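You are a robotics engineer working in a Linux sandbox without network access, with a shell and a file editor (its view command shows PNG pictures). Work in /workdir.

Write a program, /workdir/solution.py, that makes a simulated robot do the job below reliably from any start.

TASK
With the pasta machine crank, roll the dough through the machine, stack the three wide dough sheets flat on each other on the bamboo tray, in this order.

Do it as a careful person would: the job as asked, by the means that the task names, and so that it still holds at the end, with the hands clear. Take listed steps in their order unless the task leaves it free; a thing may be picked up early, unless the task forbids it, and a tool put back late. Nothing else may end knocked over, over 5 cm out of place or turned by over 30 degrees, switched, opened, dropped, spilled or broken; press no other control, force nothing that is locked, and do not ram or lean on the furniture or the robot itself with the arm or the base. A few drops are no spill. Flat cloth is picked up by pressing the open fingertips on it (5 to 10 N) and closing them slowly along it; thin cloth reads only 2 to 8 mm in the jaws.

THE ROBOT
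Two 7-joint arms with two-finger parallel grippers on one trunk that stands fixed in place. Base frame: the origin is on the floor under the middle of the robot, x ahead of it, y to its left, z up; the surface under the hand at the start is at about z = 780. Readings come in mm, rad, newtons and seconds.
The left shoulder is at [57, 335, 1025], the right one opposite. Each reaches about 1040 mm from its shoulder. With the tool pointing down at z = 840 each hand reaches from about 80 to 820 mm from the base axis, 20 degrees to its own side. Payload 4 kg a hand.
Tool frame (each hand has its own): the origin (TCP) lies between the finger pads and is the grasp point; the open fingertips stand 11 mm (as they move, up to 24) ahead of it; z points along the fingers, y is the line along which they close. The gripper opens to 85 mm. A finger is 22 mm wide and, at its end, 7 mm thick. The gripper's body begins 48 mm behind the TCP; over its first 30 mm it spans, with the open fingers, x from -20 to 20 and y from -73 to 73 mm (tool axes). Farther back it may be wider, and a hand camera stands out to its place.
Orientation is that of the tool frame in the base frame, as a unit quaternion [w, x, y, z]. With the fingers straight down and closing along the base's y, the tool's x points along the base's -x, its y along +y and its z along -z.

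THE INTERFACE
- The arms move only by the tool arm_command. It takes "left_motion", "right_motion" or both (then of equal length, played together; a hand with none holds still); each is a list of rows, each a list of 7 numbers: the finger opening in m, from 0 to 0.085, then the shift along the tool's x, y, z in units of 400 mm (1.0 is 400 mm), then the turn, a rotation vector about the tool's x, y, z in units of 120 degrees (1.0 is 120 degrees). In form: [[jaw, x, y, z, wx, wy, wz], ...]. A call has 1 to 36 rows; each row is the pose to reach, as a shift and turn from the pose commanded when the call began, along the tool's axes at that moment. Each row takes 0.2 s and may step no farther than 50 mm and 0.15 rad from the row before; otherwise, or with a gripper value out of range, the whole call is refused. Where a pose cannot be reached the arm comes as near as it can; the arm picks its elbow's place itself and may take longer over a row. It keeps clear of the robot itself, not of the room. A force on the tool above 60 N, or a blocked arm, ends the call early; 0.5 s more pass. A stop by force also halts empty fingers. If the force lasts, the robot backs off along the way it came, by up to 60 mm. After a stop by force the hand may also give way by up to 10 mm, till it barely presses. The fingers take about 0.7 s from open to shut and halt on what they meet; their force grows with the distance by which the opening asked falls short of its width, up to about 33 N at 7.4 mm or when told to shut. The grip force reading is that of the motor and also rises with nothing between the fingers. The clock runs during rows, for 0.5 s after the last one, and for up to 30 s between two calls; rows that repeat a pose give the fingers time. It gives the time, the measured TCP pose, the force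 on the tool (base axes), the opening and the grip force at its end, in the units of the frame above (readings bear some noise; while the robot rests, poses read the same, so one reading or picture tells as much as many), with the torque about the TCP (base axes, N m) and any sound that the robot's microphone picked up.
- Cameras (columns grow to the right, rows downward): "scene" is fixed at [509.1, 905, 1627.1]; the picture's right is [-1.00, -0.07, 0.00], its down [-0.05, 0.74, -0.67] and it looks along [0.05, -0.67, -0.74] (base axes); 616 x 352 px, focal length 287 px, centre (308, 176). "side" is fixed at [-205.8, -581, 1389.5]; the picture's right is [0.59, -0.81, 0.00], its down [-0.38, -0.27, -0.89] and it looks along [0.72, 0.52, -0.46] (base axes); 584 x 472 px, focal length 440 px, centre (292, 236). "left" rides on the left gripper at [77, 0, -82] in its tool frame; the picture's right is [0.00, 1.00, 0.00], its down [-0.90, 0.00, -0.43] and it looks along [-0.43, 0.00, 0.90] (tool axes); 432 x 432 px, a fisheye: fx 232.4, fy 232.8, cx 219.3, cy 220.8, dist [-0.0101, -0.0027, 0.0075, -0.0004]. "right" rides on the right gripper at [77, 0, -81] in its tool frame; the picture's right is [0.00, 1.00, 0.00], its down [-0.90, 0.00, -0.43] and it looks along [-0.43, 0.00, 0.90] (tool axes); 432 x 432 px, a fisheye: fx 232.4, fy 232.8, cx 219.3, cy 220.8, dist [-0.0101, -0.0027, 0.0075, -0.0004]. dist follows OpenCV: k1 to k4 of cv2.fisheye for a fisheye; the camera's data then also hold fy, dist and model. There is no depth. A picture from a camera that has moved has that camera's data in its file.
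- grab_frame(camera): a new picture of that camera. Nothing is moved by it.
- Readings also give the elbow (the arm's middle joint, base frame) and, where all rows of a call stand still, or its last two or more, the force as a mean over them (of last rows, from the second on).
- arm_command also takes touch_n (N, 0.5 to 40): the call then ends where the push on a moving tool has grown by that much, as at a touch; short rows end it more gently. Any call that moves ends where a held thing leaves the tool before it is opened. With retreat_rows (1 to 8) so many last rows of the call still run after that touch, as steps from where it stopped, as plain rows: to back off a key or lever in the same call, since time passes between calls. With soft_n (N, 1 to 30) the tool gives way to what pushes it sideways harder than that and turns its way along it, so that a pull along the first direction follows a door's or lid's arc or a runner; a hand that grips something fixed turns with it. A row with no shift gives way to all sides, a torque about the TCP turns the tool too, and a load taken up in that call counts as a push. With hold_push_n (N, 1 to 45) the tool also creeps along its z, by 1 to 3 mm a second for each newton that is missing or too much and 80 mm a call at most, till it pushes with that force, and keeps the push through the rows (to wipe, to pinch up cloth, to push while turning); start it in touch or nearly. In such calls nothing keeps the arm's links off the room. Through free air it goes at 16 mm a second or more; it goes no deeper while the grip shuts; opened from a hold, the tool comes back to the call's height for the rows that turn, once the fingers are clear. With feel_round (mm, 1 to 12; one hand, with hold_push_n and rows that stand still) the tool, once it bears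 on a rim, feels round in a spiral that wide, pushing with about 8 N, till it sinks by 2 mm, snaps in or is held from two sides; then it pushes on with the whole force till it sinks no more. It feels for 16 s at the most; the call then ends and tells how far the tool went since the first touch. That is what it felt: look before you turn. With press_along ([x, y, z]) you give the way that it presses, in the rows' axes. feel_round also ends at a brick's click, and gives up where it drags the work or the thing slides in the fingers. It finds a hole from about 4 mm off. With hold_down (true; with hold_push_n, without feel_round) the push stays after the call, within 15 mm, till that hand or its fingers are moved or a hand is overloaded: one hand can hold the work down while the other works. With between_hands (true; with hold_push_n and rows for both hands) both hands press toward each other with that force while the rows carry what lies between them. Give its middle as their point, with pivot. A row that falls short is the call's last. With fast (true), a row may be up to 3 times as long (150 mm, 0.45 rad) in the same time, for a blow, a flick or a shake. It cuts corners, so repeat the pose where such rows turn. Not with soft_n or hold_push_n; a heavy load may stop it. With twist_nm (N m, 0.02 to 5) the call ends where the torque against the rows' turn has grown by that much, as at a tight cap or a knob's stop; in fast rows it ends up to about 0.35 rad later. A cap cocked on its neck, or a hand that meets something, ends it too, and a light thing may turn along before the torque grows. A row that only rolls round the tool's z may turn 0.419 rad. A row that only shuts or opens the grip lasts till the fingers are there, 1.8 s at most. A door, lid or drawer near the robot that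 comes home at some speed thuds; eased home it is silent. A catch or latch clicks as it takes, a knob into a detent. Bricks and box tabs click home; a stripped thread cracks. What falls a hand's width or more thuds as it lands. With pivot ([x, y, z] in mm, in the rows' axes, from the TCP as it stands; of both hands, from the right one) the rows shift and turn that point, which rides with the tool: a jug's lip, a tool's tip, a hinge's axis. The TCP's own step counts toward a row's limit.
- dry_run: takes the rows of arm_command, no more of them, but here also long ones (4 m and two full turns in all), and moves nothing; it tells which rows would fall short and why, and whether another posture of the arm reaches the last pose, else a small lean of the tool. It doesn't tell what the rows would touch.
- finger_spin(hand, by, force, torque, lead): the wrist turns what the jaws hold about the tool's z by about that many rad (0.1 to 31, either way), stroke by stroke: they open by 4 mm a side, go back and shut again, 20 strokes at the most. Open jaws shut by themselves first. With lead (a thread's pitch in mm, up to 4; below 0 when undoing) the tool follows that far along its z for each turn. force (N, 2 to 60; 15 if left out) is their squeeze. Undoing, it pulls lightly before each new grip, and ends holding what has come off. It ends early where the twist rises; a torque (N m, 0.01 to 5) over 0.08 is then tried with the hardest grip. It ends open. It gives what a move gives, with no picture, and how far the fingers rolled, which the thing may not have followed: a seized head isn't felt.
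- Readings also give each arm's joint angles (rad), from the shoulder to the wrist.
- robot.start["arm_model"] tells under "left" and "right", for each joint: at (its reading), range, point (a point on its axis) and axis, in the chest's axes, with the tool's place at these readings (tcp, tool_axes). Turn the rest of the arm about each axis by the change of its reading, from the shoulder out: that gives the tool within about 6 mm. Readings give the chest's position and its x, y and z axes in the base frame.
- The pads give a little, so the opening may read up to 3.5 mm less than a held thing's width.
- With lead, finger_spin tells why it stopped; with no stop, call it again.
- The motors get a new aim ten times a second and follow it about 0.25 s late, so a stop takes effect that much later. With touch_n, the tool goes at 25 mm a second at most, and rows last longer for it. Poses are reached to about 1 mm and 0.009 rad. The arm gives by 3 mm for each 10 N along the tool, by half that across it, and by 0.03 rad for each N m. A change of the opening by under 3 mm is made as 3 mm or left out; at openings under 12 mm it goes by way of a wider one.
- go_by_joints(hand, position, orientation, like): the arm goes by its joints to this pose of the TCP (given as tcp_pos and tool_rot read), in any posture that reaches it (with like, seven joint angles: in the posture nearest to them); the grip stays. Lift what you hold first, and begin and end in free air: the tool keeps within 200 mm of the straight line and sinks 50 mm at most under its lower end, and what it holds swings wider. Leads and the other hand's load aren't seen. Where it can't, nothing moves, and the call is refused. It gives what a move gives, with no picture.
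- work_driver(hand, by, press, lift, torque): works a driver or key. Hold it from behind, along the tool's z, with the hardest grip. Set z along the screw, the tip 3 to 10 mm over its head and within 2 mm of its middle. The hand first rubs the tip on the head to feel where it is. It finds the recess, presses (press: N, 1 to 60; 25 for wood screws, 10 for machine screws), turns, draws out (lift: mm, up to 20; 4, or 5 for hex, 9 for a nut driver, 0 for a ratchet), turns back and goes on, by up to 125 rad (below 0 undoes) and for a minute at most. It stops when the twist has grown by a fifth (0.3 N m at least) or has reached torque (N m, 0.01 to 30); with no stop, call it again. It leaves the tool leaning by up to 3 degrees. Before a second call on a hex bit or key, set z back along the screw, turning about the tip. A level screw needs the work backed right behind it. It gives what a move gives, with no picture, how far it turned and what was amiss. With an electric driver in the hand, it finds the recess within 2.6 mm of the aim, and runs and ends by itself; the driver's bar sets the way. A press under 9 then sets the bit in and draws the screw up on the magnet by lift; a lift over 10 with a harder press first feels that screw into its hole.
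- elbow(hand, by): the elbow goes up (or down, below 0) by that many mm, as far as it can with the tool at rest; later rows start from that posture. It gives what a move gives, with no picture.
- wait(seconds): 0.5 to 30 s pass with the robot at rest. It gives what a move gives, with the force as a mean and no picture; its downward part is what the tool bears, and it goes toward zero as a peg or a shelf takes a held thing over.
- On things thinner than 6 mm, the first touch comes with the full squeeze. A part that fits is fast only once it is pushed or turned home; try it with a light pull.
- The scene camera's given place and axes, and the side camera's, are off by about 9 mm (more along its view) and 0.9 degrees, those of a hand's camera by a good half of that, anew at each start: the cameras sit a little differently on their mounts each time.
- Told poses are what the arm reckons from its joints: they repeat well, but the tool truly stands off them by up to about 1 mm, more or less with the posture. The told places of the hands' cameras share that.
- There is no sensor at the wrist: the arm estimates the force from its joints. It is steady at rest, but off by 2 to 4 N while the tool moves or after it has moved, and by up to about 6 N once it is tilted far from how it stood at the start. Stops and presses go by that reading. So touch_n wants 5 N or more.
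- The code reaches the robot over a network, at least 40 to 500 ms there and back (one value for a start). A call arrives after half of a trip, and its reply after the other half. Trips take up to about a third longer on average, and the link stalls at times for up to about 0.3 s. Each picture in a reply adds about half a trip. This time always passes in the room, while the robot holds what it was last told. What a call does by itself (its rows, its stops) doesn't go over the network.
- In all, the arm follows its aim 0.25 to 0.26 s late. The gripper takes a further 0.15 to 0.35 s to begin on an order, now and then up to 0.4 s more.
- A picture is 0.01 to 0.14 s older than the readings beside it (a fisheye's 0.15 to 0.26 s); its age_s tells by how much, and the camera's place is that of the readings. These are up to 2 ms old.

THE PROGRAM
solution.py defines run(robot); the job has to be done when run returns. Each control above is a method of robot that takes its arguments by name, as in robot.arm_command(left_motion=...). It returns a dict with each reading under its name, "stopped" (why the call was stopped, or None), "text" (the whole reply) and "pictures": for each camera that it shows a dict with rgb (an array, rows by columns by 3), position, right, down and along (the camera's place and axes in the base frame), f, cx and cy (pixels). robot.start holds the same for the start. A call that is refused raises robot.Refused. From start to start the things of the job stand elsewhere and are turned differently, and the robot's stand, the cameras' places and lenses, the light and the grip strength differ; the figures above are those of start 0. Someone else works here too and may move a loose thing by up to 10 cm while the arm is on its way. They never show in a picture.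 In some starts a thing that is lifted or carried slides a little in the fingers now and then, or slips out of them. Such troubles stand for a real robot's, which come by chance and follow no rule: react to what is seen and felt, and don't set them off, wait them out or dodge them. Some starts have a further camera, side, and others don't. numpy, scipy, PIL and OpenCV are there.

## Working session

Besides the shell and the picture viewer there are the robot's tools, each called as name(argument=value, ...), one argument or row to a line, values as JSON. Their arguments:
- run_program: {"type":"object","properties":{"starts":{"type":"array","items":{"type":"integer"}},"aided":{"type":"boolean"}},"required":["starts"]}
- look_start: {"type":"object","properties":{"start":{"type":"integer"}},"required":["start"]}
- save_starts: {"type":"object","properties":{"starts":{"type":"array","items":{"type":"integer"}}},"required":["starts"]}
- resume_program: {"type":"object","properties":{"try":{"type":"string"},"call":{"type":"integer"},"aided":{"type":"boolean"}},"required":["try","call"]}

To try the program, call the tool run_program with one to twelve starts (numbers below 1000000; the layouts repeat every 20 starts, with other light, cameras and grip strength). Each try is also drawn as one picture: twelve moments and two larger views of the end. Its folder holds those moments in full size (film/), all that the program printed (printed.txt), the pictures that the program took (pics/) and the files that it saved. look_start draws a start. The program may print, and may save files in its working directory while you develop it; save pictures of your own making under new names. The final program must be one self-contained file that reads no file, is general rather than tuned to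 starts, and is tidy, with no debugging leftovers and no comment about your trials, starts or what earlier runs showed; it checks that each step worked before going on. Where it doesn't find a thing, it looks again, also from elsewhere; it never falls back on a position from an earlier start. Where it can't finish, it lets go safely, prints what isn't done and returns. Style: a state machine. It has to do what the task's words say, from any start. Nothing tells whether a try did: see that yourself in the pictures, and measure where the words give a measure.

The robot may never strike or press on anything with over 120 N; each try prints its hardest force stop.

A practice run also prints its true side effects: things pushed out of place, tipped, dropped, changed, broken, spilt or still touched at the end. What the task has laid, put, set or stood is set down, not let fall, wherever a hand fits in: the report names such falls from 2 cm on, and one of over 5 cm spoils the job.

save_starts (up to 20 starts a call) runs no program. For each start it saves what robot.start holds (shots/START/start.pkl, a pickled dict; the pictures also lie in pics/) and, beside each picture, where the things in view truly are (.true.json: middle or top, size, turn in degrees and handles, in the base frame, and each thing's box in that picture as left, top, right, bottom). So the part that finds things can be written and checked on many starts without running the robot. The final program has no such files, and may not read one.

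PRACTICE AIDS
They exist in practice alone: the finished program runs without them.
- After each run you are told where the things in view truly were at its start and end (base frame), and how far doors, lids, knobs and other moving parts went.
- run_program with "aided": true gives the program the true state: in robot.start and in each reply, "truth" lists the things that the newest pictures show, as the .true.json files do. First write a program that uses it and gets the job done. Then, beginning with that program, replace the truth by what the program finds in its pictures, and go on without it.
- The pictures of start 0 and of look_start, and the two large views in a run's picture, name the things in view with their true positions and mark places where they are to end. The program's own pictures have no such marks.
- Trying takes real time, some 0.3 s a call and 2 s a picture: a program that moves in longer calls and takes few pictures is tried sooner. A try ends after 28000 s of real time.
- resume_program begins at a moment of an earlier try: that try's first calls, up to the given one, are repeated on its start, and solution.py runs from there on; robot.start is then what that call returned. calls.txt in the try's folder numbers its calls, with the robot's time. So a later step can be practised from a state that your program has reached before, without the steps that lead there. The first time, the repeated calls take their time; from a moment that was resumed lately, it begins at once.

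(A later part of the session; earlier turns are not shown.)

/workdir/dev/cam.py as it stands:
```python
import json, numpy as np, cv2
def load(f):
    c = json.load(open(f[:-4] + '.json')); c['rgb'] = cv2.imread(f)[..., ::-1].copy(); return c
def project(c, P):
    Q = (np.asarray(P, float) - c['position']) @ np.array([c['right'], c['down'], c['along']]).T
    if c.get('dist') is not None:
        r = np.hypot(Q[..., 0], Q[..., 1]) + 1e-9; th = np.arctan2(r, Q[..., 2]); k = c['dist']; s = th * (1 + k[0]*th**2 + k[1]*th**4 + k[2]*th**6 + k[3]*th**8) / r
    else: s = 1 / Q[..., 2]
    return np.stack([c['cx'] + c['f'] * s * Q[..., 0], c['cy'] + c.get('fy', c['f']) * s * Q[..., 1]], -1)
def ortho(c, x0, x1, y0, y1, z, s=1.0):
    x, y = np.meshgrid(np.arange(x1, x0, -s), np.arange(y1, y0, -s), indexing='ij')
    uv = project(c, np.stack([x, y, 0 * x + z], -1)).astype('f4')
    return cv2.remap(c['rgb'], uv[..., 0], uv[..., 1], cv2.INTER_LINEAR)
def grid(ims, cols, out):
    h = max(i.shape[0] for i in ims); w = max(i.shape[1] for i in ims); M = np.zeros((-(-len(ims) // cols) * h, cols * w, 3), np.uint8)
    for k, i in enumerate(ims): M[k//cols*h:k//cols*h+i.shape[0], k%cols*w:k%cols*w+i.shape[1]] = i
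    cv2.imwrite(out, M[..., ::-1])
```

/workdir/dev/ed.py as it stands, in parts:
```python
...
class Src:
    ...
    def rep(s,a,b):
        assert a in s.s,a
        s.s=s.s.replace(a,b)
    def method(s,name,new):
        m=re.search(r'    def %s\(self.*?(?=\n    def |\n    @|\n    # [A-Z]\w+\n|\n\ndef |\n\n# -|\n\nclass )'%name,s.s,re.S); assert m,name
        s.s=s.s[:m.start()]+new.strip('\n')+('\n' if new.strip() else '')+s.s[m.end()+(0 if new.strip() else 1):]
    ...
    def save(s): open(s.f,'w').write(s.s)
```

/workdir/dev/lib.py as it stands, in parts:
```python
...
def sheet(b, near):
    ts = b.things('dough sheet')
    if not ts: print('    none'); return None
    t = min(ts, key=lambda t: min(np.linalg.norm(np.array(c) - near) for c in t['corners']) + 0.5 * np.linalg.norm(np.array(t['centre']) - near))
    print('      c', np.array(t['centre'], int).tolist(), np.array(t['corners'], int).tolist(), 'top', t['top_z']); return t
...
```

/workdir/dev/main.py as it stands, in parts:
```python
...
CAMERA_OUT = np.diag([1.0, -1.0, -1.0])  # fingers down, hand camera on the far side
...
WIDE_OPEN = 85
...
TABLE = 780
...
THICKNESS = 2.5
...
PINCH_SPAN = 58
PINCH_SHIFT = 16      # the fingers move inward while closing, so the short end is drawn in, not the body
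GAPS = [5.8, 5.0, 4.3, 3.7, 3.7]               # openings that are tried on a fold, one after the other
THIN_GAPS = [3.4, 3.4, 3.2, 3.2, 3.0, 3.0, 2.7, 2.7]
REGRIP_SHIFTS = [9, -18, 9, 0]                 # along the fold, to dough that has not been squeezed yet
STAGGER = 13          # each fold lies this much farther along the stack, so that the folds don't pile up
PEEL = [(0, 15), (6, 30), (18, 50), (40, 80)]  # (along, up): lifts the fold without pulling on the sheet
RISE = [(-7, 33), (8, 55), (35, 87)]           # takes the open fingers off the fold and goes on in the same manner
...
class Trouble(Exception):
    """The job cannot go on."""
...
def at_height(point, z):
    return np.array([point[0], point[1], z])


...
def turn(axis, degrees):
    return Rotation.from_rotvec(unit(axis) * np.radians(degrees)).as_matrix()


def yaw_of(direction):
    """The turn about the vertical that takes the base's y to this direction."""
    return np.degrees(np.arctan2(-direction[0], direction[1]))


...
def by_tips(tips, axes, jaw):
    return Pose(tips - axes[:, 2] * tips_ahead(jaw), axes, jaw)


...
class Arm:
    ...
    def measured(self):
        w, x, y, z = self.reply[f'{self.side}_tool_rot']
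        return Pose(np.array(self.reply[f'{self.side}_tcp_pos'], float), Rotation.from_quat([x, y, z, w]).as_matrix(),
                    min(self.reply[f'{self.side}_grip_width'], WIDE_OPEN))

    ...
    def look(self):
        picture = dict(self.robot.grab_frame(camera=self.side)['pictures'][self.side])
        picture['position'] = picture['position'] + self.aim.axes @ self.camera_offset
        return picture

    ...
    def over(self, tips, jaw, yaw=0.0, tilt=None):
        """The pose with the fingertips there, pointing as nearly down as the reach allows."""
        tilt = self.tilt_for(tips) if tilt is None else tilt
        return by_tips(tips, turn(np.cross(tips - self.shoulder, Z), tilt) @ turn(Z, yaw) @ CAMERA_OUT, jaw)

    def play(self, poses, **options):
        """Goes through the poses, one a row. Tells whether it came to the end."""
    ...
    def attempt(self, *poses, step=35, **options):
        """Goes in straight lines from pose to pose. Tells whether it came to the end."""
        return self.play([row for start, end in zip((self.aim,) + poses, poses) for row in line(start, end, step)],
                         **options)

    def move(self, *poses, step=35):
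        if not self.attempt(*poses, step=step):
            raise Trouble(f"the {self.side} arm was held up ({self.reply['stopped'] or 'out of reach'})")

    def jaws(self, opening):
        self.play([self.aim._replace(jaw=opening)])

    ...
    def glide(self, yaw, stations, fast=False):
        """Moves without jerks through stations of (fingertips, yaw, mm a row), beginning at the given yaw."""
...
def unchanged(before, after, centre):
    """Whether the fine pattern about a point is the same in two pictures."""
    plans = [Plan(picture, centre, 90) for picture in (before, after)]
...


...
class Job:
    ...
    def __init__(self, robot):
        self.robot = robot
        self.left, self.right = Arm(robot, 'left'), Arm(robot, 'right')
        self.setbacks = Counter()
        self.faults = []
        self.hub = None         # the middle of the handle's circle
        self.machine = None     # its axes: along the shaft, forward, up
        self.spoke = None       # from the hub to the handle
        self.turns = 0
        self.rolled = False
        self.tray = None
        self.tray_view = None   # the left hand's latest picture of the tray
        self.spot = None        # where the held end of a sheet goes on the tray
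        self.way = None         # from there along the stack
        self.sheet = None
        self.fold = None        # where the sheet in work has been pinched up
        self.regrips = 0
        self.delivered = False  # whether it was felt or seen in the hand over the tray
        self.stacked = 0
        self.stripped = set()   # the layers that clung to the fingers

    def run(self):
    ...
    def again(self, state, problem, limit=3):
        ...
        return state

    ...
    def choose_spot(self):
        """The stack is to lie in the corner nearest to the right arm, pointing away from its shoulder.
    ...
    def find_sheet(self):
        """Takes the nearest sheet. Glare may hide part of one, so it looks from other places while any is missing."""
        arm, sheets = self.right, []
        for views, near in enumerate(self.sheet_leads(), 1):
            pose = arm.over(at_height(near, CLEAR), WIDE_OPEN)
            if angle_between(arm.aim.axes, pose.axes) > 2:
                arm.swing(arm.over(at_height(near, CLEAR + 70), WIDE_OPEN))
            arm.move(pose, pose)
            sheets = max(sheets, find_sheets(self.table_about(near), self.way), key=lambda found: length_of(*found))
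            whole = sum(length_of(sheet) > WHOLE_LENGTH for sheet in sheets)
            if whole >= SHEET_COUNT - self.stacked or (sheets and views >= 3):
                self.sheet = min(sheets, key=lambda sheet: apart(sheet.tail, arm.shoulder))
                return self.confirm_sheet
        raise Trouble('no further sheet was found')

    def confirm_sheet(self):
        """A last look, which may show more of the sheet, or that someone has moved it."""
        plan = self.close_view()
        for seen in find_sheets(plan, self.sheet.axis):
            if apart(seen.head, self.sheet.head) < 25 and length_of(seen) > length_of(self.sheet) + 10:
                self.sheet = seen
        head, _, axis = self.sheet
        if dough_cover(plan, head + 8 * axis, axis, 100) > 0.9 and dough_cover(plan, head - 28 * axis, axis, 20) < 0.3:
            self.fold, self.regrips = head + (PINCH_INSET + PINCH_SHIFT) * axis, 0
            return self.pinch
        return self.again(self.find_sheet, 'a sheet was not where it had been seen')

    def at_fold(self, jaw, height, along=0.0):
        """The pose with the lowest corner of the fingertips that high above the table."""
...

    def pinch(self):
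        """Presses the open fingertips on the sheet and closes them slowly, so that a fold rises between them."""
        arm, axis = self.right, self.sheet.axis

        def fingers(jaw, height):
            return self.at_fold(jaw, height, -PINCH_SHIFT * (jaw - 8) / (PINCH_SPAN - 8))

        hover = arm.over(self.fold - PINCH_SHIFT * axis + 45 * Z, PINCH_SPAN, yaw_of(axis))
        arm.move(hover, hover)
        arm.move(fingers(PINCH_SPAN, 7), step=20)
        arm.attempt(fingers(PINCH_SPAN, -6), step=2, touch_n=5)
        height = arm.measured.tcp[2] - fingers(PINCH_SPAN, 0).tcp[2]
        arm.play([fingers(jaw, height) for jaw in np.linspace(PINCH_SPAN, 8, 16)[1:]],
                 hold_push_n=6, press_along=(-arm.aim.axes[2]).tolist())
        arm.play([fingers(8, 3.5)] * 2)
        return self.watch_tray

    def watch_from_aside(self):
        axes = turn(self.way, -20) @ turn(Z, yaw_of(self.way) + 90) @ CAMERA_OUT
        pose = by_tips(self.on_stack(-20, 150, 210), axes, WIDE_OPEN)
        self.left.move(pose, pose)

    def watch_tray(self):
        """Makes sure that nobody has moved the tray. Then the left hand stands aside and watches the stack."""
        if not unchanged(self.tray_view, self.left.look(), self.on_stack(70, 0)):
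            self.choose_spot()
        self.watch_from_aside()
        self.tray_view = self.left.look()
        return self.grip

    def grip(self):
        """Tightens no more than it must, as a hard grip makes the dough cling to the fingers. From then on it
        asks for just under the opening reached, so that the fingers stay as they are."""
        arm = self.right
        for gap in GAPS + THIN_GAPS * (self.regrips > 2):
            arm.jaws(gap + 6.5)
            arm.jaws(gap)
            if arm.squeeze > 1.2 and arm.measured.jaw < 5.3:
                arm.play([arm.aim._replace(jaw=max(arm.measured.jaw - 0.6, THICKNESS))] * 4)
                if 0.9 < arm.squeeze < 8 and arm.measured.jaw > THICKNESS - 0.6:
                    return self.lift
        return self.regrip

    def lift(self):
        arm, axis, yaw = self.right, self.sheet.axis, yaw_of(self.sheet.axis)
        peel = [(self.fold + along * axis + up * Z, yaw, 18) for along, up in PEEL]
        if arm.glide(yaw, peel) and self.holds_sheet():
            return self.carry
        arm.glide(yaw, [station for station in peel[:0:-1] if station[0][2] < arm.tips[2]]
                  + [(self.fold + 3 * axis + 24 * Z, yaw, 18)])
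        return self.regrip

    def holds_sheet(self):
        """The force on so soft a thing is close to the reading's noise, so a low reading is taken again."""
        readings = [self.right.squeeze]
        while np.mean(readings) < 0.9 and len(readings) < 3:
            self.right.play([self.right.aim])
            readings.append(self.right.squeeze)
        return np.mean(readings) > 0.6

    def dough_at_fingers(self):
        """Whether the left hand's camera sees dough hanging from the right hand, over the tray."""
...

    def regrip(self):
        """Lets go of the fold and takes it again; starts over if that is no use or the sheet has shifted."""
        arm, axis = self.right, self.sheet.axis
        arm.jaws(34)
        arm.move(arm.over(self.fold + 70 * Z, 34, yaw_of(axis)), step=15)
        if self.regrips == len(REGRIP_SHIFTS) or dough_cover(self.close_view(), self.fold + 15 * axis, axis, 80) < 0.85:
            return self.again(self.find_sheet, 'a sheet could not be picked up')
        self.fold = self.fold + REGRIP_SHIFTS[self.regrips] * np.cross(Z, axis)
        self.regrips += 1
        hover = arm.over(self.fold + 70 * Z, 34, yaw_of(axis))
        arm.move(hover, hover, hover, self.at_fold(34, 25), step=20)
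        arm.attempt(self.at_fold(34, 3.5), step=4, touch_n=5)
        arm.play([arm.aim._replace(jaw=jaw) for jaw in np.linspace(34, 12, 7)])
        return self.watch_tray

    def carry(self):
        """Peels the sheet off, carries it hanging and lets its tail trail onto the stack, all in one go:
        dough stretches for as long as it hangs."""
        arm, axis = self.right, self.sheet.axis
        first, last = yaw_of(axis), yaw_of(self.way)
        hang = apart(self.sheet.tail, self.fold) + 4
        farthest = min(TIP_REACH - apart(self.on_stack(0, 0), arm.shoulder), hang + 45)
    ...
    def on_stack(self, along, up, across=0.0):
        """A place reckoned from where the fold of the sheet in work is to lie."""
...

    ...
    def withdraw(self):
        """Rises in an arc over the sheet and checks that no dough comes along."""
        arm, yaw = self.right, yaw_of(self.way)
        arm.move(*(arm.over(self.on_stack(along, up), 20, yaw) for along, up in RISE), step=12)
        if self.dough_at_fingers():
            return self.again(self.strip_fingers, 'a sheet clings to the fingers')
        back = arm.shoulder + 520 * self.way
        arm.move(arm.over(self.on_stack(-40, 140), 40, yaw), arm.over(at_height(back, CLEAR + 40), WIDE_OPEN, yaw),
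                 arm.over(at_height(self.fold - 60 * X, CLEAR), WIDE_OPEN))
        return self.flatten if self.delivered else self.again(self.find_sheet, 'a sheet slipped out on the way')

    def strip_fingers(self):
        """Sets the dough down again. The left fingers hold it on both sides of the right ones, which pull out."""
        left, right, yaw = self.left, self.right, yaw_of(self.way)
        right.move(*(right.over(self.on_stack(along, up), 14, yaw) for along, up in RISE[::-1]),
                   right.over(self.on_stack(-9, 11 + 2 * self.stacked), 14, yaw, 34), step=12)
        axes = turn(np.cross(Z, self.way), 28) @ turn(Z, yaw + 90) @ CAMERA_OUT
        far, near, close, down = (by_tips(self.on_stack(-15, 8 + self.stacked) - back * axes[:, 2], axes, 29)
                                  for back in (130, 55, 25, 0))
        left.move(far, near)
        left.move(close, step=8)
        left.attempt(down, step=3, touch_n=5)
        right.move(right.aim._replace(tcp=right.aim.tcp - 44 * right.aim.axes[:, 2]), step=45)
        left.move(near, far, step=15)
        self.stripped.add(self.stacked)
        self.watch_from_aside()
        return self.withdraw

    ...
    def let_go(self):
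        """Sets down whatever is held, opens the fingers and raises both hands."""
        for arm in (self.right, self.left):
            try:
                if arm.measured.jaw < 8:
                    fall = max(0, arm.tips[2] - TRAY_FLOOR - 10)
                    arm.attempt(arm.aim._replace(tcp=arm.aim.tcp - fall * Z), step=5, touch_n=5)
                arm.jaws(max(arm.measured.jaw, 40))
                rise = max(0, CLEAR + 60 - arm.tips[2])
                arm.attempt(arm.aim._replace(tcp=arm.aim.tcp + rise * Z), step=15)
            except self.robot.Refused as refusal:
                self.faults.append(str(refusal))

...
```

```bash
cd /workdir && cat dev/e29.py; echo ------; cat dev/v29.py; echo ------; cat dev/e28.py; echo -----; cat dev/wrap.py; echo ----; cat dev/skip.py; echo ----; cat dev/ed.py; cat dev/s.sh
```

```text
def run(robot):
    try: run_(robot)
    except Exception: print(traceback.format_exc()[-600:])
    print(' ' * 2500)
def run_(robot):
    robot = Spy(robot); j = Job(robot); a = j.right; Arm.jaws = _jaws; T0 = time.time()
    rng = np.random.default_rng(int(robot.start['pictures']['scene']['rgb'].sum())); n = rng.integers(100)
    xs = sorted(t['centre'][0] for t in robot.things('dough sheet')); a.swing(a.over(np.array([600, -330, 1000.]), 85))
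    wg = lambda: f'{a.measured.jaw}/{a.squeeze}'
    Fz = lambda: f'F{a.reply["right_wrist_force"][2]:.0f}'
    globals()['yaw_of'] = lambda d: 0.0
    def pinch(end=8, push=6, span=PINCH_SPAN, shift=PINCH_SHIFT, rows=15):
        axis = j.sheet.axis
        def fingers(jaw, height): return j.at_fold(jaw, height, -shift * (jaw - end) / (span - end))
        hover = a.over(j.fold - shift * axis + 45 * Z, span)
        a.move(hover, hover); a.move(fingers(span, 7), step=20)
        a.attempt(fingers(span, -6), step=2, touch_n=5)
        height = a.measured.tcp[2] - fingers(span, 0).tcp[2]
        a.play([fingers(jaw, height) for jaw in np.linspace(span, end, rows + 1)[1:]], hold_push_n=push, press_along=(-a.aim.axes[2]).tolist())
        print(wg(), end=' ')
    def close(gap, wide=6.5):
        wide and a.jaws(gap + wide); t1 = robot.t; a.jaws(gap); print(f'[{gap}]{wg()}:{robot.t-t1-lat:.1f}', end=' ')
    def keep():
        if a.squeeze > 1.2 and a.measured.jaw < 5.3:
            a.play([a.aim._replace(jaw=max(a.measured.jaw - 0.6, THICKNESS))] * 4)
            return 0.9 < a.squeeze < 8 and a.measured.jaw > 1.9
    def grip(gaps, wide=6.5):
        for gap in gaps:
            close(gap, wide)
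            if keep(): return
    def up(d): a.play([a.aim._replace(tcp=a.aim.tcp + d * Z)] * 2); print(Fz(), end=' ')
    t = robot.t; a.play([a.aim]); lat = robot.t - t - 0.7
    for sgn in (1, -1):
        for i in range(3):
            S = lambda: min(robot.things('dough sheet'), key=lambda t: abs(t['centre'][0] - xs[i]))
            c = np.array(S()['corners']); c = c[np.argsort(sgn * c[:, 1])]; ax = sgn * Y
            head = at_height(c[:2].mean(0) - (rng.uniform(3, 9) if sgn > 0 else rng.uniform(-6, 4)) * ax, 780); head[0] = (head[0] + S()['centre'][0]) / 2 + rng.uniform(-2, 2)
            j.sheet = Sheet(head, head + 190 * ax, ax); j.fold = head + 58 * ax
            v = (n + i + (sgn < 0) * SKEW) % NV; print(f'\nV{v} {"ht"[sgn<0]}{i}', end=' ')
            variant(v, j, a, pinch, grip, keep, up, Fz)
            a.move(a.aim._replace(tcp=a.aim.tcp + 9 * Z))
            print('|', wg(), end=' '); a.jaws(20); a.move(a.over(j.fold + 55 * Z + 8 * ax, 20), step=20)
            if S()['top_z'] > 822:
                print('STUCK', end=' '); a.jaws(60); a.look()
                if not unhook(j, a, S): return
            if time.time() - T0 > 900: return
def unhook(j, a, S):
    for k in range(2):
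        a.jaws(20); a.move(j.at_fold(20, 12), step=10); a.attempt(j.at_fold(20, -4), step=2, touch_n=5); h = a.tips[2] - 780
        a.play([j.at_fold(w, h) for w in np.linspace(20, 70, 11)[1:]], hold_push_n=4, press_along=(-a.aim.axes[2]).tolist())
        a.move(a.over(j.fold + 55 * Z, 70), step=12)
        if S()['top_z'] < 822: print('freed', k, end=' '); return True
------
NV, SKEW = 3, 1
def variant(v, j, a, pinch, grip, keep, up, Fz):
    if v == 0: pinch(end=14, rows=13); up(2); grip([5.5], 0)
    if v == 1: pinch(end=14, rows=13); up(7); grip([5.5], 0)
    if v == 2: pinch(end=19, rows=12); up(2); grip([5.5], 0)
------

def run(robot):
    try: run_(robot)
    except Exception: print(traceback.format_exc()[-600:])
    print(' ' * 2500)
def run_(robot):
    robot = Spy(robot); j = Job(robot); a = j.right; Arm.jaws = _jaws; T0 = time.time()
    rng = np.random.default_rng(int(robot.start['pictures']['scene']['rgb'].sum())); n = rng.integers(100)
    xs = sorted(t['centre'][0] for t in robot.things('dough sheet')); a.swing(a.over(np.array([600, -330, 1000.]), 85))
    wg = lambda: f'{a.measured.jaw}/{a.squeeze}'
    Fz = lambda: f'F{a.reply["right_wrist_force"][2]:.0f}'
    globals()['yaw_of'] = lambda d: 0.0
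    def pinch(end=8, push=6, span=PINCH_SPAN, shift=PINCH_SHIFT, rows=15):
        axis = j.sheet.axis
        def fingers(jaw, height): return j.at_fold(jaw, height, -shift * (jaw - end) / (span - end))
        hover = a.over(j.fold - shift * axis + 45 * Z, span)
        a.move(hover, hover); a.move(fingers(span, 7), step=20)
        a.attempt(fingers(span, -6), step=2, touch_n=5)
        height = a.measured.tcp[2] - fingers(span, 0).tcp[2]; print(f'{height:.1f}', Fz(), end=' ')
        a.play([fingers(jaw, height) for jaw in np.linspace(span, end, rows + 1)[1:]], hold_push_n=push, press_along=(-a.aim.axes[2]).tolist())
        print(f'h{a.tips[2]-780:.1f}', Fz(), wg(), end=' ')
    def close(gap, wide=6.5):
        t0 = robot.t; a.jaws(gap + wide); t1 = robot.t; a.jaws(gap); print(f'[{gap}]{wg()}:{robot.t-t1:.1f}', end=' ')
    def keep():
        if a.squeeze > 1.2 and a.measured.jaw < 5.3:
            a.play([a.aim._replace(jaw=max(a.measured.jaw - 0.6, THICKNESS))] * 4)
            return 0.9 < a.squeeze < 8 and a.measured.jaw > 1.9
    def grip(gaps, wide=6.5):
        for gap in gaps:
            close(gap, wide)
            if keep(): return
    def up(d): a.play([a.aim._replace(tcp=a.aim.tcp + d * Z)] * 2); print(Fz(), end=' ')
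    for sgn in (1, -1):
        for i in range(3):
            S = lambda: min(robot.things('dough sheet'), key=lambda t: abs(t['centre'][0] - xs[i]))
            c = np.array(S()['corners']); c = c[np.argsort(sgn * c[:, 1])]; ax = sgn * Y
            head = at_height(c[:2].mean(0) - (rng.uniform(3, 9) if sgn > 0 else rng.uniform(-6, 4)) * ax, 780); head[0] = (head[0] + S()['centre'][0]) / 2 + rng.uniform(-2, 2)
            j.sheet = Sheet(head, head + 190 * ax, ax); j.fold = head + 58 * ax
            v = (n + i + (sgn < 0) * SKEW) % NV; print(f'\nV{v} {"ht"[sgn<0]}{i}', end=' ')
            variant(v, j, a, pinch, grip, keep, up, Fz)
            peel = [(j.fold + k * ax + z * Z, 0, 18) for k, z in PEEL]
            ok = a.glide(0, peel); print('|', wg(), f'd{a.measured.tcp[2]-a.aim.tcp[2]:.1f}', end=' ')
            p = a.aim; ok = ok and a.play([p._replace(tcp=p.tcp + d * (Z + ax)) for d in (15, 25, 25, 25, 25, 25, 15, 0)]); print(wg(), end=' ')
            if not ok or S()['top_z'] < 840: ok = False; print('LOST', end=' ')
            a.glide(0, peel[2:0:-1] + ([(j.fold + 11 * Z, 0, 18)] if ok else []))
            a.jaws(20); a.move(a.over(j.fold + 55 * Z + 8 * ax, 20), step=12)
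            if S()['top_z'] > 822:
                print('STUCK', end=' '); a.jaws(60); a.look()
                if not unhook(j, a, S): return
            if time.time() - T0 > 1500: return
def unhook(j, a, S):
    for k in range(2):
        a.jaws(20); a.move(j.at_fold(20, 12), step=10); a.attempt(j.at_fold(20, -4), step=2, touch_n=5); h = a.tips[2] - 780
        a.play([j.at_fold(w, h) for w in np.linspace(20, 70, 11)[1:]], hold_push_n=4, press_along=(-a.aim.axes[2]).tolist())
        a.move(a.over(j.fold + 55 * Z, 70), step=12)
        if S()['top_z'] < 822: print('freed', k, end=' '); return True
-----

# ---- dev logging
import time, traceback
np.set_printoptions(precision=1, suppress=True, linewidth=200)
class Spy:
    def __init__(s, robot): s._r = robot; s.truth = robot.start.get('truth'); s.t = robot.start['time']; s.n = 0
    def __getattr__(s, k):
        a = getattr(s._r, k)
        if k in ('start', 'Refused'): return a
        def f(**kw):
            r = a(**kw); s.n += 1
            if r.get('truth'): s.truth = r['truth']
            s.t = r.get('time', s.t)
            if r.get('stopped') and 'touch_n' not in kw: print('<<', r['stopped'][11:17], r['stopped'].split(':')[-1][:32], end='>> ')
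            
            return r
        return f
    def things(s, name): return [t for t in ((s.truth if isinstance(s.truth, list) else s.truth['things']) if s.truth else []) if t['name'] == name]
_jaws = Arm.jaws
def jaws(s, w):
    _jaws(s, w)
    if w < 8: print(f'[{w:.1f}]{s.measured.jaw}/{s.squeeze}', end=' ')
Arm.jaws = jaws
def _tap(name, fmt):
    f = globals()[name]
    def g(*a):
        r = f(*a); print(fmt(r), end=' '); return r
    globals()[name] = g
_tap('unchanged', lambda r: 'same' if r else 'MOVED'); _tap('lifted_area', lambda r: f'lifted{r}'); _tap('measure_stack', lambda r: f'stack{np.array(r).astype(int)}'); _tap('dough_piece_at', lambda r: f'piece{int(r)}')
def run(robot):
    robot = Spy(robot); j = Job(robot); T0 = time.time()
    if 'SETUP' in globals(): SETUP(j)
    def wrap(name):
        f = getattr(j, name)
        def g():
            r = f(); a = j.right
            if name == 'find_crank': print('hub', j.hub, 'spoke', j.spoke, 'yaw', round(yaw_of(j.machine[:, 1]), 1), 'cam', a.camera_offset)
            if name == 'turn_crank': print('hub', j.hub, [c['now'] for c in robot.things('pasta machine crank')], f't{robot.t} wall{time.time()-T0:.0f}')
            if name == 'choose_spot':
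                for t in robot.things('bamboo tray'): print('tray err', (j.tray.corner - t['centre'] - turn(Z, t['yaw'] + 90) @ [-210, -175, 0])[:2], end=' ')
                print('tilt', int(a.tilt_for(j.spot)))
            if name in ('pinch', 'lift', 'carry', 'lay'): print(f'{name} {a.measured.jaw}/{a.squeeze}' + f' #{robot.n}' * (name == 'lay'), end=' ')
            if name in ('withdraw', 'check_stack'):
                S = [k for k in robot.things('dough sheet') if k['centre'][1] > 100]
                if S:
                    s = max(S, key=lambda k: k['centre'][2]); print(f"{name[:3]} top{s['top_z']-790:.0f}", np.sort((np.array(s['corners']) - j.spot) @ j.way).astype(int), end=' ')
                if name == 'check_stack': print(f't{robot.t} wall{time.time()-T0:.0f}')
            return r
        setattr(j, name, g)
    for name in 'find_crank turn_crank choose_spot pinch lift carry lay withdraw check_stack'.split(): wrap(name)
    try: j.run()
    except Exception: tb = traceback.format_exc(); print(tb[-700:]); print(" " * 2500); print(tb[-80:])
    else: print(' ' * 2500)
----

def SETUP(j):
    def skip(): j.rolled = True; return j.choose_spot
    j.turn_crank = skip
----
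import re
class Src:
    def __init__(s,f='dev/main.py'): s.f=f; s.s=open(f).read()
    def rep(s,a,b):
        assert a in s.s,a
        s.s=s.s.replace(a,b)
    def method(s,name,new):
        m=re.search(r'    def %s\(self.*?(?=\n    def |\n    @|\n    # [A-Z]\w+\n|\n\ndef |\n\n# -|\n\nclass )'%name,s.s,re.S); assert m,name
        s.s=s.s[:m.start()]+new.strip('\n')+('\n' if new.strip() else '')+s.s[m.end()+(0 if new.strip() else 1):]
    def func(s,name,new):
        m=re.search(r'^def %s\(.*?\n\n\n'%name,s.s,re.S|re.M); assert m,name
        s.s=s.s[:m.start()]+(new.strip('\n')+'\n\n\n' if new.strip() else '')+s.s[m.end():]
    def save(s): open(s.f,'w').write(s.s)
#!/bin/bash
# compact logs of a batch
for d in $(ls -d runs/$1_start* | sort -t t -k3 -n); do r=$(basename $d); echo -n "${r#*start}: "; grep -v "hub \[" $d/printed.txt | tr '\n' ' ' | tr -s ' ' | sed -E 's/piece0 piece1 //; s/ (same|lifted0)//g; s/pinch [0-9.\/]+/|/g; s/ lift [0-9.\/]+ carry/ c/g; s/ lay [0-9.\/]+//g; s/ t[0-9.]+ wall[0-9]+ \|/ |/g; s/stack\[ ?/[/g; s/The dough is rolled.*/OK/' | cut -c1-${2:-600}; echo; done | grep -v '^$'
```

```bash
cd /workdir && for d in runs/054_start*; do echo $d; tr -s ' ' < $d/printed.txt | grep -v '^ *$'; done; bash dev/s.sh 045 400 | head -30
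```

```text
runs/054_start103
V1 h0 14.1/1.2 F0 [5.5]5.6/1.3:1.1 | 5.6/1.1 
V2 h1 19.2/0.8 F5 [5.5]5.1/2.0:1.4 | 4.8/1.2 
V0 h2 13.6/0.9 F5 [5.5]4.5/2.9:1.2 | 4.0/1.8 
V2 t0 19.2/0.7 F3 [5.5]3.5/4.5:1.3 | 3.2/3.9 
V0 t1 14.1/1.3 F4 [5.5]4.8/3.4:1.1 | 4.5/1.6 
V1 t2 13.6/1.0 F-0 [5.5]3.5/3.4:1.2 | 3.5/2.6 
runs/054_start110
V0 h0 6.0/0.4 F4 [5.5]5.2/2.1:1.1 | 4.7/1.2 
V1 h1 13.5/1.2 F-1 [5.5]5.2/1.0:1.1 | 5.2/0.6 
V2 h2 19.2/0.2 F4 [5.5]5.2/2.5:1.5 | 4.7/0.8 
V1 t0 13.5/0.2 F-1 [5.5]5.2/1.1:1.0 | 5.2/1.1 
V2 t1 19.2/0.0 F4 [5.5]4.4/2.5:1.3 | 3.9/1.6 
V0 t2 13.5/1.2 F3 [5.5]3.9/3.2:1.1 | 3.6/1.6 
runs/054_start121
V1 h0 13.3/1.1 F-1 [5.5]3.2/4.8:1.2 | 3.2/2.7 
V2 h1 18.8/1.1 F2 [5.5]4.9/2.4:1.3 | 4.3/1.0 
V0 h2 13.3/1.2 F4 [5.5]3.2/6.0:1.2 | 2.9/4.9 
V2 t0 18.0/0.7 F4 [5.5]1.7/21.7:1.8 | 3.2/1.6 
V0 t1 12.5/0.8 F4 [5.5]4.1/3.7:1.2 | 3.5/2.2 
V1 t2 12.5/0.5 F-0 [5.5]5.2/1.4:1.1 | 4.9/1.0 
runs/054_start139
V1 h0 14.4/0.7 F-2 [5.5]4.8/1.3:1.1 | 4.8/1.1 
V2 h1 19.2/1.1 F4 [5.5]6.3/1.9:1.1 | 5.5/0.8 
V0 h2 14.1/0.9 F4 [5.5]5.2/1.9:1.2 | 4.4/0.9 
V2 t0 18.9/1.0 F4 [5.5]4.4/3.5:1.9 | 3.7/1.1 
V0 t1 14.4/1.2 F5 [5.5]5.5/2.4:1.1 | 5.2/1.5 
V1 t2 13.7/1.1 F0 [5.5]3.7/2.4:1.1 | 3.7/1.5 
runs/054_start160
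V1 h0 14.1/0.7 F1 << row 1 the held thing left the tool; t>> [5.5]6.4/0.1:1.6 | 6.4/0.1 
V2 h1 19.5/0.9 F4 [5.5]5.1/2.0:1.1 | 4.8/1.0 
V0 h2 14.1/0.1 F4 [5.5]4.8/1.6:1.2 | 4.8/1.2 
V2 t0 18.9/1.8 F2 [5.5]6.4/2.2:1.3 | 6.1/0.9 
V0 t1 14.4/0.9 F4 [5.5]4.8/2.1:1.1 | 4.8/1.3 
V1 t2 14.1/0.8 F0 [5.5]4.5/2.7:1.2 | 4.0/1.9 
runs/054_start172
V1 h0 13.3/0.6 F0 << row 1 the held thing left the tool; t>> [5.5]6.4/0.1:1.5 | 6.4/0.1 
V2 h1 18.5/0.9 F4 [5.5]4.0/3.3:1.5 | 3.6/2.2 
V0 h2 12.7/1.0 F5 [5.5]4.8/2.9:1.1 | 4.4/1.2 
V2 t0 17.9/0.4 F3 [5.5]3.6/5.4:1.7 | 3.6/1.9 
V0 t1 12.7/1.3 F6 [5.5]4.4/2.8:0.9 | 4.0/1.8 
V1 t2 12.3/1.0 F-1 [5.5]1.6/12.4:2.2 | 2.0/0.7 
160: OK
161: OK
162: OK
163: OK
164: OK
165: OK
166: OK
167: OK
168: OK
169: OK
172: Not done: the left arm was held up (stopped in row 9 (right hand): the force on the tool passed its limit at 93 N (the readings are from after the stop); the commanded pose is now the measured one); only 1 of 3 sheets are stacked Sheet 2 clung to the fingers; its held end may be creased. 
175: Not done: a sheet clings to the fingers; only 0 of 3 sheets are stacked Sheet 1 clung to the fingers; its held end may be creased. 
```

```bash
cd /workdir && tail -48 runs/045_start172/calls.txt | cut -c1-260; ls runs/045_start172 runs/045_start172/pics | tail -30
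```

```text
115 250.8 s grab_frame
116 252.5 s arm_command
117 254.2 s arm_command
118 256.1 s arm_command
119 257.4 s arm_command
120 263.0 s arm_command
121 264.0 s arm_command
122 265.3 s arm_command
123 267.2 s arm_command
124 268.4 s arm_command
125 269.9 s arm_command
126 271.3 s arm_command
127 274.1 s arm_command
128 275.0 s arm_command
129 275.8 s arm_command
130 282.8 s arm_command
131 287.1 s arm_command
132 289.1 s arm_command
133 292.3 s arm_command
134 292.4 s grab_frame
135 296.5 s arm_command
136 299.2 s arm_command
137 300.6 s arm_command
138 302.7 s arm_command
139 303.6 s arm_command
140 305.8 s arm_command
141 308.1 s arm_command
142 311.0 s arm_command
143 311.1 s grab_frame
144 314.9 s arm_command
145 317.6 s arm_command
146 319.1 s arm_command
147 321.2 s arm_command
148 322.0 s arm_command
149 324.2 s arm_command
150 326.5 s arm_command
151 330.0 s arm_command
152 330.1 s grab_frame
153 334.7 s arm_command
154 337.4 s arm_command
155 338.8 s arm_command
156 341.1 s arm_command
157 342.6 s arm_command
158 345.4 s arm_command
159 351.0 s arm_command
160 355.0 s arm_command
161 356.2 s arm_command
162 358.2 s arm_command
095_scene.json
095_scene.png
097_left.json
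097_left.png
101_right.json
101_right.png
103_right.json
103_right.png
110_left.json
110_left.png
112_left.json
112_left.png
123_left.json
123_left.png
130_left.json
130_left.png
133_right.json
133_right.png
135_right.json
135_right.png
141_left.json
141_left.png
144_left.json
144_left.png
165_left.json
165_left.png
175_left.json
175_left.png
185_left.json
185_left.png
```

```bash
cd /workdir && ls runs/045_start172 runs/045_start172/film; cat dev/seq.py; cat dev/fin.py; cat dev/res2.py
```

```text
runs/045_start172:
calls.txt
film
film.png
pics
printed.txt
solution.py

runs/045_start172/film:
00_0s.png
01_30s.png
02_55s.png
03_76s.png
04_95s.png
05_122s.png
06_143s.png
07_178s.png
08_212s.png
09_251s.png
10_318s.png
11_358s.png
import sys,glob,numpy as np,cv2; sys.path.insert(0,'dev')
from cam import load,grid
# usage: seq.py RUN first last [scale] [cols]
d=sys.argv[1]; a,b=int(sys.argv[2]),int(sys.argv[3]); sc=float(sys.argv[4]) if len(sys.argv)>4 else 0.6; cols=int(sys.argv[5]) if len(sys.argv)>5 else 6
ims=[]
for f in sorted(glob.glob(f'runs/{d}/pics/*.png')):
    n=f.split('/')[-1]
    if a<=int(n.split('_')[0])<=b and ('left' in n or 'right' in n):
        im=cv2.resize(load(f)['rgb'],None,fx=sc,fy=sc,interpolation=cv2.INTER_AREA); cv2.putText(im,n[:-4],(3,12),0,0.45,(255,255,255),1); ims.append(im)
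grid(ims,cols,'/tmp/a.png')
import sys,glob,json,numpy as np,cv2; sys.path.insert(0,'dev')
from cam import load,grid
# usage: fin.py 0NN -> last close left view of each run of the batch
ims=[]
for d in sorted(sum((glob.glob(f'runs/{a}*') for a in sys.argv[1:]),[])):
    F=[f[:-5]+'.png' for f in sorted(glob.glob(f'{d}/pics/*_left.json')) if json.load(open(f))['position'][2]<1030 and abs(json.load(open(f))['right'][2])<0.1]
    im=load(F[-1])['rgb'][90:270,70:400].copy() if F else np.zeros((180,330,3),np.uint8)
    cv2.putText(im,d[5:],(3,12),0,0.45,(255,255,255),1); ims.append(im)
grid(ims,4,'/tmp/a.png')

# ---- dev: resume just after lay()
def resumed(robot, stacked, view):
    import json
    j = Job(robot); j.stacked = stacked; j.rolled = True; j.delivered = True
    j.way = unit(level(j.left.aim.axes[:, 0])); j.spot = np.zeros(3)
    j.spot = at_height(j.left.tips - j.on_stack(-20, 150, 210), TRAY_FLOOR)
    j.fold = np.array([760, -300, 780.]); j.right.aim = j.right.aim._replace(jaw=20)
    c = json.load(open(view + '.json')); c['rgb'] = cv2.imread(view + '.png')[..., ::-1].copy()
    j.tray_view = {k: (np.array(v) if isinstance(v, list) else v) for k, v in c.items()}
    return j
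def run(robot):
    t = robot.start['time']
    stacked, view = ((2, '041_start135/pics/174_left') if abs(t - 349.1) < 1 else (0, '041_start145/pics/159_left') if abs(t - 303.4) < 1 else (2, VIEW101))
    j = resumed(robot, stacked, '/workdir/runs/' + view)
    state = FIRST(j)
    while state and state.__name__ not in ('find_sheet', 'stand_clear'):
        print(state.__name__, end=' '); state = state()
    T = j.left.robot.grab_frame(camera='left').get('truth'); T = T if isinstance(T, list) else T['things']
    s = max((k for k in T if k['name'] == 'dough sheet' and k['centre'][1] > 100), key=lambda k: k['centre'][2])
    print('top', s['top_z'] - 790, ((np.array(s['corners']) - j.spot) @ np.array([j.way, np.cross(Z, j.way)]).T).astype(int).tolist(), j.faults)
    raise SystemExit('probe only')
```

View /workdir/runs/045_start172/film/11_358s.png

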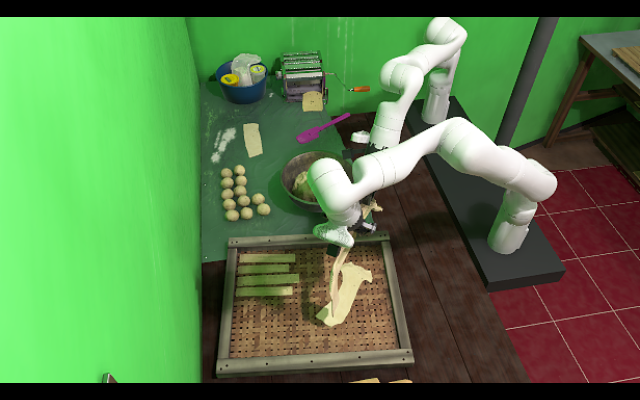

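View /workdir/runs/045_start172/film/10_318s.png

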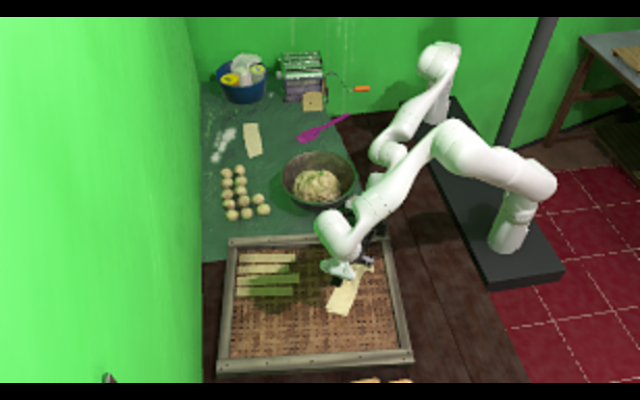

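```bash
cd /workdir && cat > /tmp/e.py <<'EOF'
import sys; sys.path.insert(0,'dev')
from ed import Src
s=Src()
s.rep('''GAPS = [5.8, 5.0, 4.3, 3.7, 3.7]               # openings that are tried on a fold, one after the other
THIN_GAPS = [3.4, 3.4, 3.2, 3.2, 3.0, 3.0, 2.7, 2.7]
REGRIP_SHIFTS = [9, -18, 9, 0]                 # along the fold, to dough that has not been squeezed yet
''','''FOLD_SPAN = 14        # the fold is gathered to this width, at which it is still a springy loop
GAPS = [5.4, 5.0, 4.4, 3.8]      # openings that are tried on a fold, one after the other
REGRIP_SHIFTS = [9, -18, 9, 0]   # along the fold, to dough that has not been squeezed yet
''')
s.rep('''        self.stripped = set()   # the layers that clung to the fingers
''','''        self.clinging = False   # whether it came along when the open fingers rose
        self.stripped = set()   # the layers that had to be stripped off the fingers
''')
s.rep('''        self.stacked = 0
        self.clinging = False   # whether it came along when the open fingers rose
''','''        self.clinging = False   # whether it came along when the open fingers rose
        self.stacked = 0
''')
s.rep('''                return self.confirm_sheet
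        raise Trouble('no further sheet was found')
''','''                return self.watch_tray
        raise Trouble('no further sheet was found')
''')
s.method('watch_from_aside','')
s.method('watch_tray','')
s.rep('''    def confirm_sheet(self):''','''    def watch_from_aside(self):
        axes = turn(self.way, -20) @ turn(Z, yaw_of(self.way) + 90) @ CAMERA_OUT
        pose = by_tips(self.on_stack(-20, 150, 210), axes, WIDE_OPEN)
        self.left.move(pose, pose)

    def watch_tray(self):
        """Makes sure that nobody has moved the tray. Then the left hand stands aside and watches the stack."""
        if not unchanged(self.tray_view, self.left.look(), self.on_stack(70, 0)):
            self.choose_spot()
        self.watch_from_aside()
        self.tray_view = self.left.look()
        return self.confirm_sheet

    def confirm_sheet(self):''')
s.method('pinch','''
    def gather(self, span, shift):
        """Presses the open fingertips on the sheet and closes them slowly, so that a fold rises between them.
        At the end they still press on it lightly."""
        arm = self.right

        def fingers(jaw, height):
            return self.at_fold(jaw, height, -shift * (jaw - FOLD_SPAN) / (span - FOLD_SPAN))

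        arm.move(fingers(span, 7), step=20)
        arm.attempt(fingers(span, -6), step=2, touch_n=5)
        height = arm.measured.tcp[2] - fingers(span, 0).tcp[2]
        arm.play([fingers(jaw, height) for jaw in np.arange(FOLD_SPAN, span, 3.4)[::-1]],
                 hold_push_n=6, press_along=(-arm.aim.axes[2]).tolist())
        arm.play([arm.aim._replace(tcp=arm.aim.tcp + 2 * Z)] * 2)

    def pinch(self):
        arm, axis = self.right, self.sheet.axis
        hover = arm.over(self.fold - PINCH_SHIFT * axis + 45 * Z, PINCH_SPAN, yaw_of(axis))
        arm.move(hover, hover)
        self.gather(PINCH_SPAN, PINCH_SHIFT)
        return self.grip
''')
s.method('grip','''
    def grip(self):
        """Tightens no more than it must, as a hard grip makes the dough cling to the fingers. From then on it
        asks for just under the opening reached, so that the fingers stay as they are."""
        arm = self.right
        for gap in GAPS:
            arm.jaws(gap - 0.3 * self.regrips)
            if arm.measured.jaw < (5.6 if arm.squeeze > 1.8 else 5.1) and arm.squeeze > 0.9:
                arm.play([arm.aim._replace(jaw=max(arm.measured.jaw - 0.6, THICKNESS))] * 4)
                if arm.squeeze < 8:
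                    return self.lift
            arm.jaws(FOLD_SPAN)
        return self.regrip
''')
s.method('lift','''
    def lift(self):
        arm, axis, yaw = self.right, self.sheet.axis, yaw_of(self.sheet.axis)
        peel = [(self.fold + along * axis + up * Z, yaw, 18) for along, up in PEEL]
        if not arm.glide(yaw, peel):
            return self.start_over
        if self.holds_sheet():
            return self.carry
        arm.glide(yaw, peel[-2:0:-1] + [(self.fold + 14 * Z, yaw, 18)])
        return self.regrip
''')
s.method('holds_sheet','''
    def holds_sheet(self):
        """The force on so soft a thing is close to the reading's noise, so a low reading is taken again."""
        readings = [self.right.squeeze]
        while np.mean(readings) < 0.7 and len(readings) < 3:
            self.right.play([self.right.aim])
            readings.append(self.right.squeeze)
        return np.mean(readings) > 0.45
''')
s.method('regrip','''
    def regrip(self):
        """Lets go of the fold and takes it again."""
        arm, span = self.right, 28
        if self.regrips == len(REGRIP_SHIFTS):
            return self.start_over
        arm.jaws(span)
        arm.move(self.at_fold(span, 14), step=5)
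        self.fold = self.fold + REGRIP_SHIFTS[self.regrips] * np.cross(Z, self.sheet.axis)
        self.regrips += 1
        arm.move(self.at_fold(span, 14), step=5)
        self.gather(span, 0)
        return self.grip

    def start_over(self):
        """Looks for the sheet anew, as it may have shifted."""
        arm = self.right
        arm.jaws(PINCH_SPAN)
        arm.move(arm.over(at_height(arm.tips, TABLE + 110), PINCH_SPAN, yaw_of(self.sheet.axis)), step=15)
        return self.again(self.find_sheet, 'a sheet could not be picked up')
''')
s.rep('''        if self.dough_at_fingers():
            return self.again(self.strip_fingers, 'a sheet clings to the fingers')
''','''        self.clinging = self.dough_at_fingers()
        if self.clinging:
            arm.move(*(arm.over(self.on_stack(along, up), 14, yaw) for along, up in RISE[::-1]),
                     arm.over(self.on_stack(-9, 11 + 2 * self.stacked), 14, yaw, 34), step=12)
            return self.again(self.strip_fingers, 'a sheet clings to the fingers', limit=2)
''')
s.rep('''        """Rises in an arc over the sheet and checks that no dough comes along."""''','''        """Rises in an arc over the sheet. Dough that comes along is set down again."""''')
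s.rep('''        """Sets the dough down again. The left fingers hold it on both sides of the right ones, which pull out."""
        left, right, yaw = self.left, self.right, yaw_of(self.way)
        right.move(*(right.over(self.on_stack(along, up), 14, yaw) for along, up in RISE[::-1]),
                   right.over(self.on_stack(-9, 11 + 2 * self.stacked), 14, yaw, 34), step=12)
''','''        """The left fingers hold the dough down on both sides of the right ones, which pull out."""
        left, right, yaw = self.left, self.right, yaw_of(self.way)
''')
s.rep('''        """Sets down whatever is held, opens the fingers and raises both hands."""
        for arm in (self.right, self.left):
''','''        """Sets down whatever is held, opens the fingers and raises the hands, but not one that dough clings to."""
        for arm in [self.left] if self.clinging else [self.right, self.left]:
''')
s.save()
EOF
python3 /tmp/e.py && python3 dev/lint.py; sed -i "s/if name in ('pinch', 'lift', 'carry', 'lay'):/if name in ('pinch', 'lift', 'carry', 'lay', 'regrip', 'start_over'):/; s/choose_spot pinch lift carry/choose_spot pinch regrip start_over lift carry/" dev/wrap.py; cat dev/main.py dev/wrap.py dev/skip.py > solution.py; python3 -c "import ast;ast.parse(open('solution.py').read())"
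```

```text
Traceback (most recent call last):
  File "/workdir/dev/lint.py", line 2, in <module>
    src=open(sys.argv[1]).read(); t=ast.parse(src)
             ~~~~~~~~^^^
IndexError: list index out of range
```

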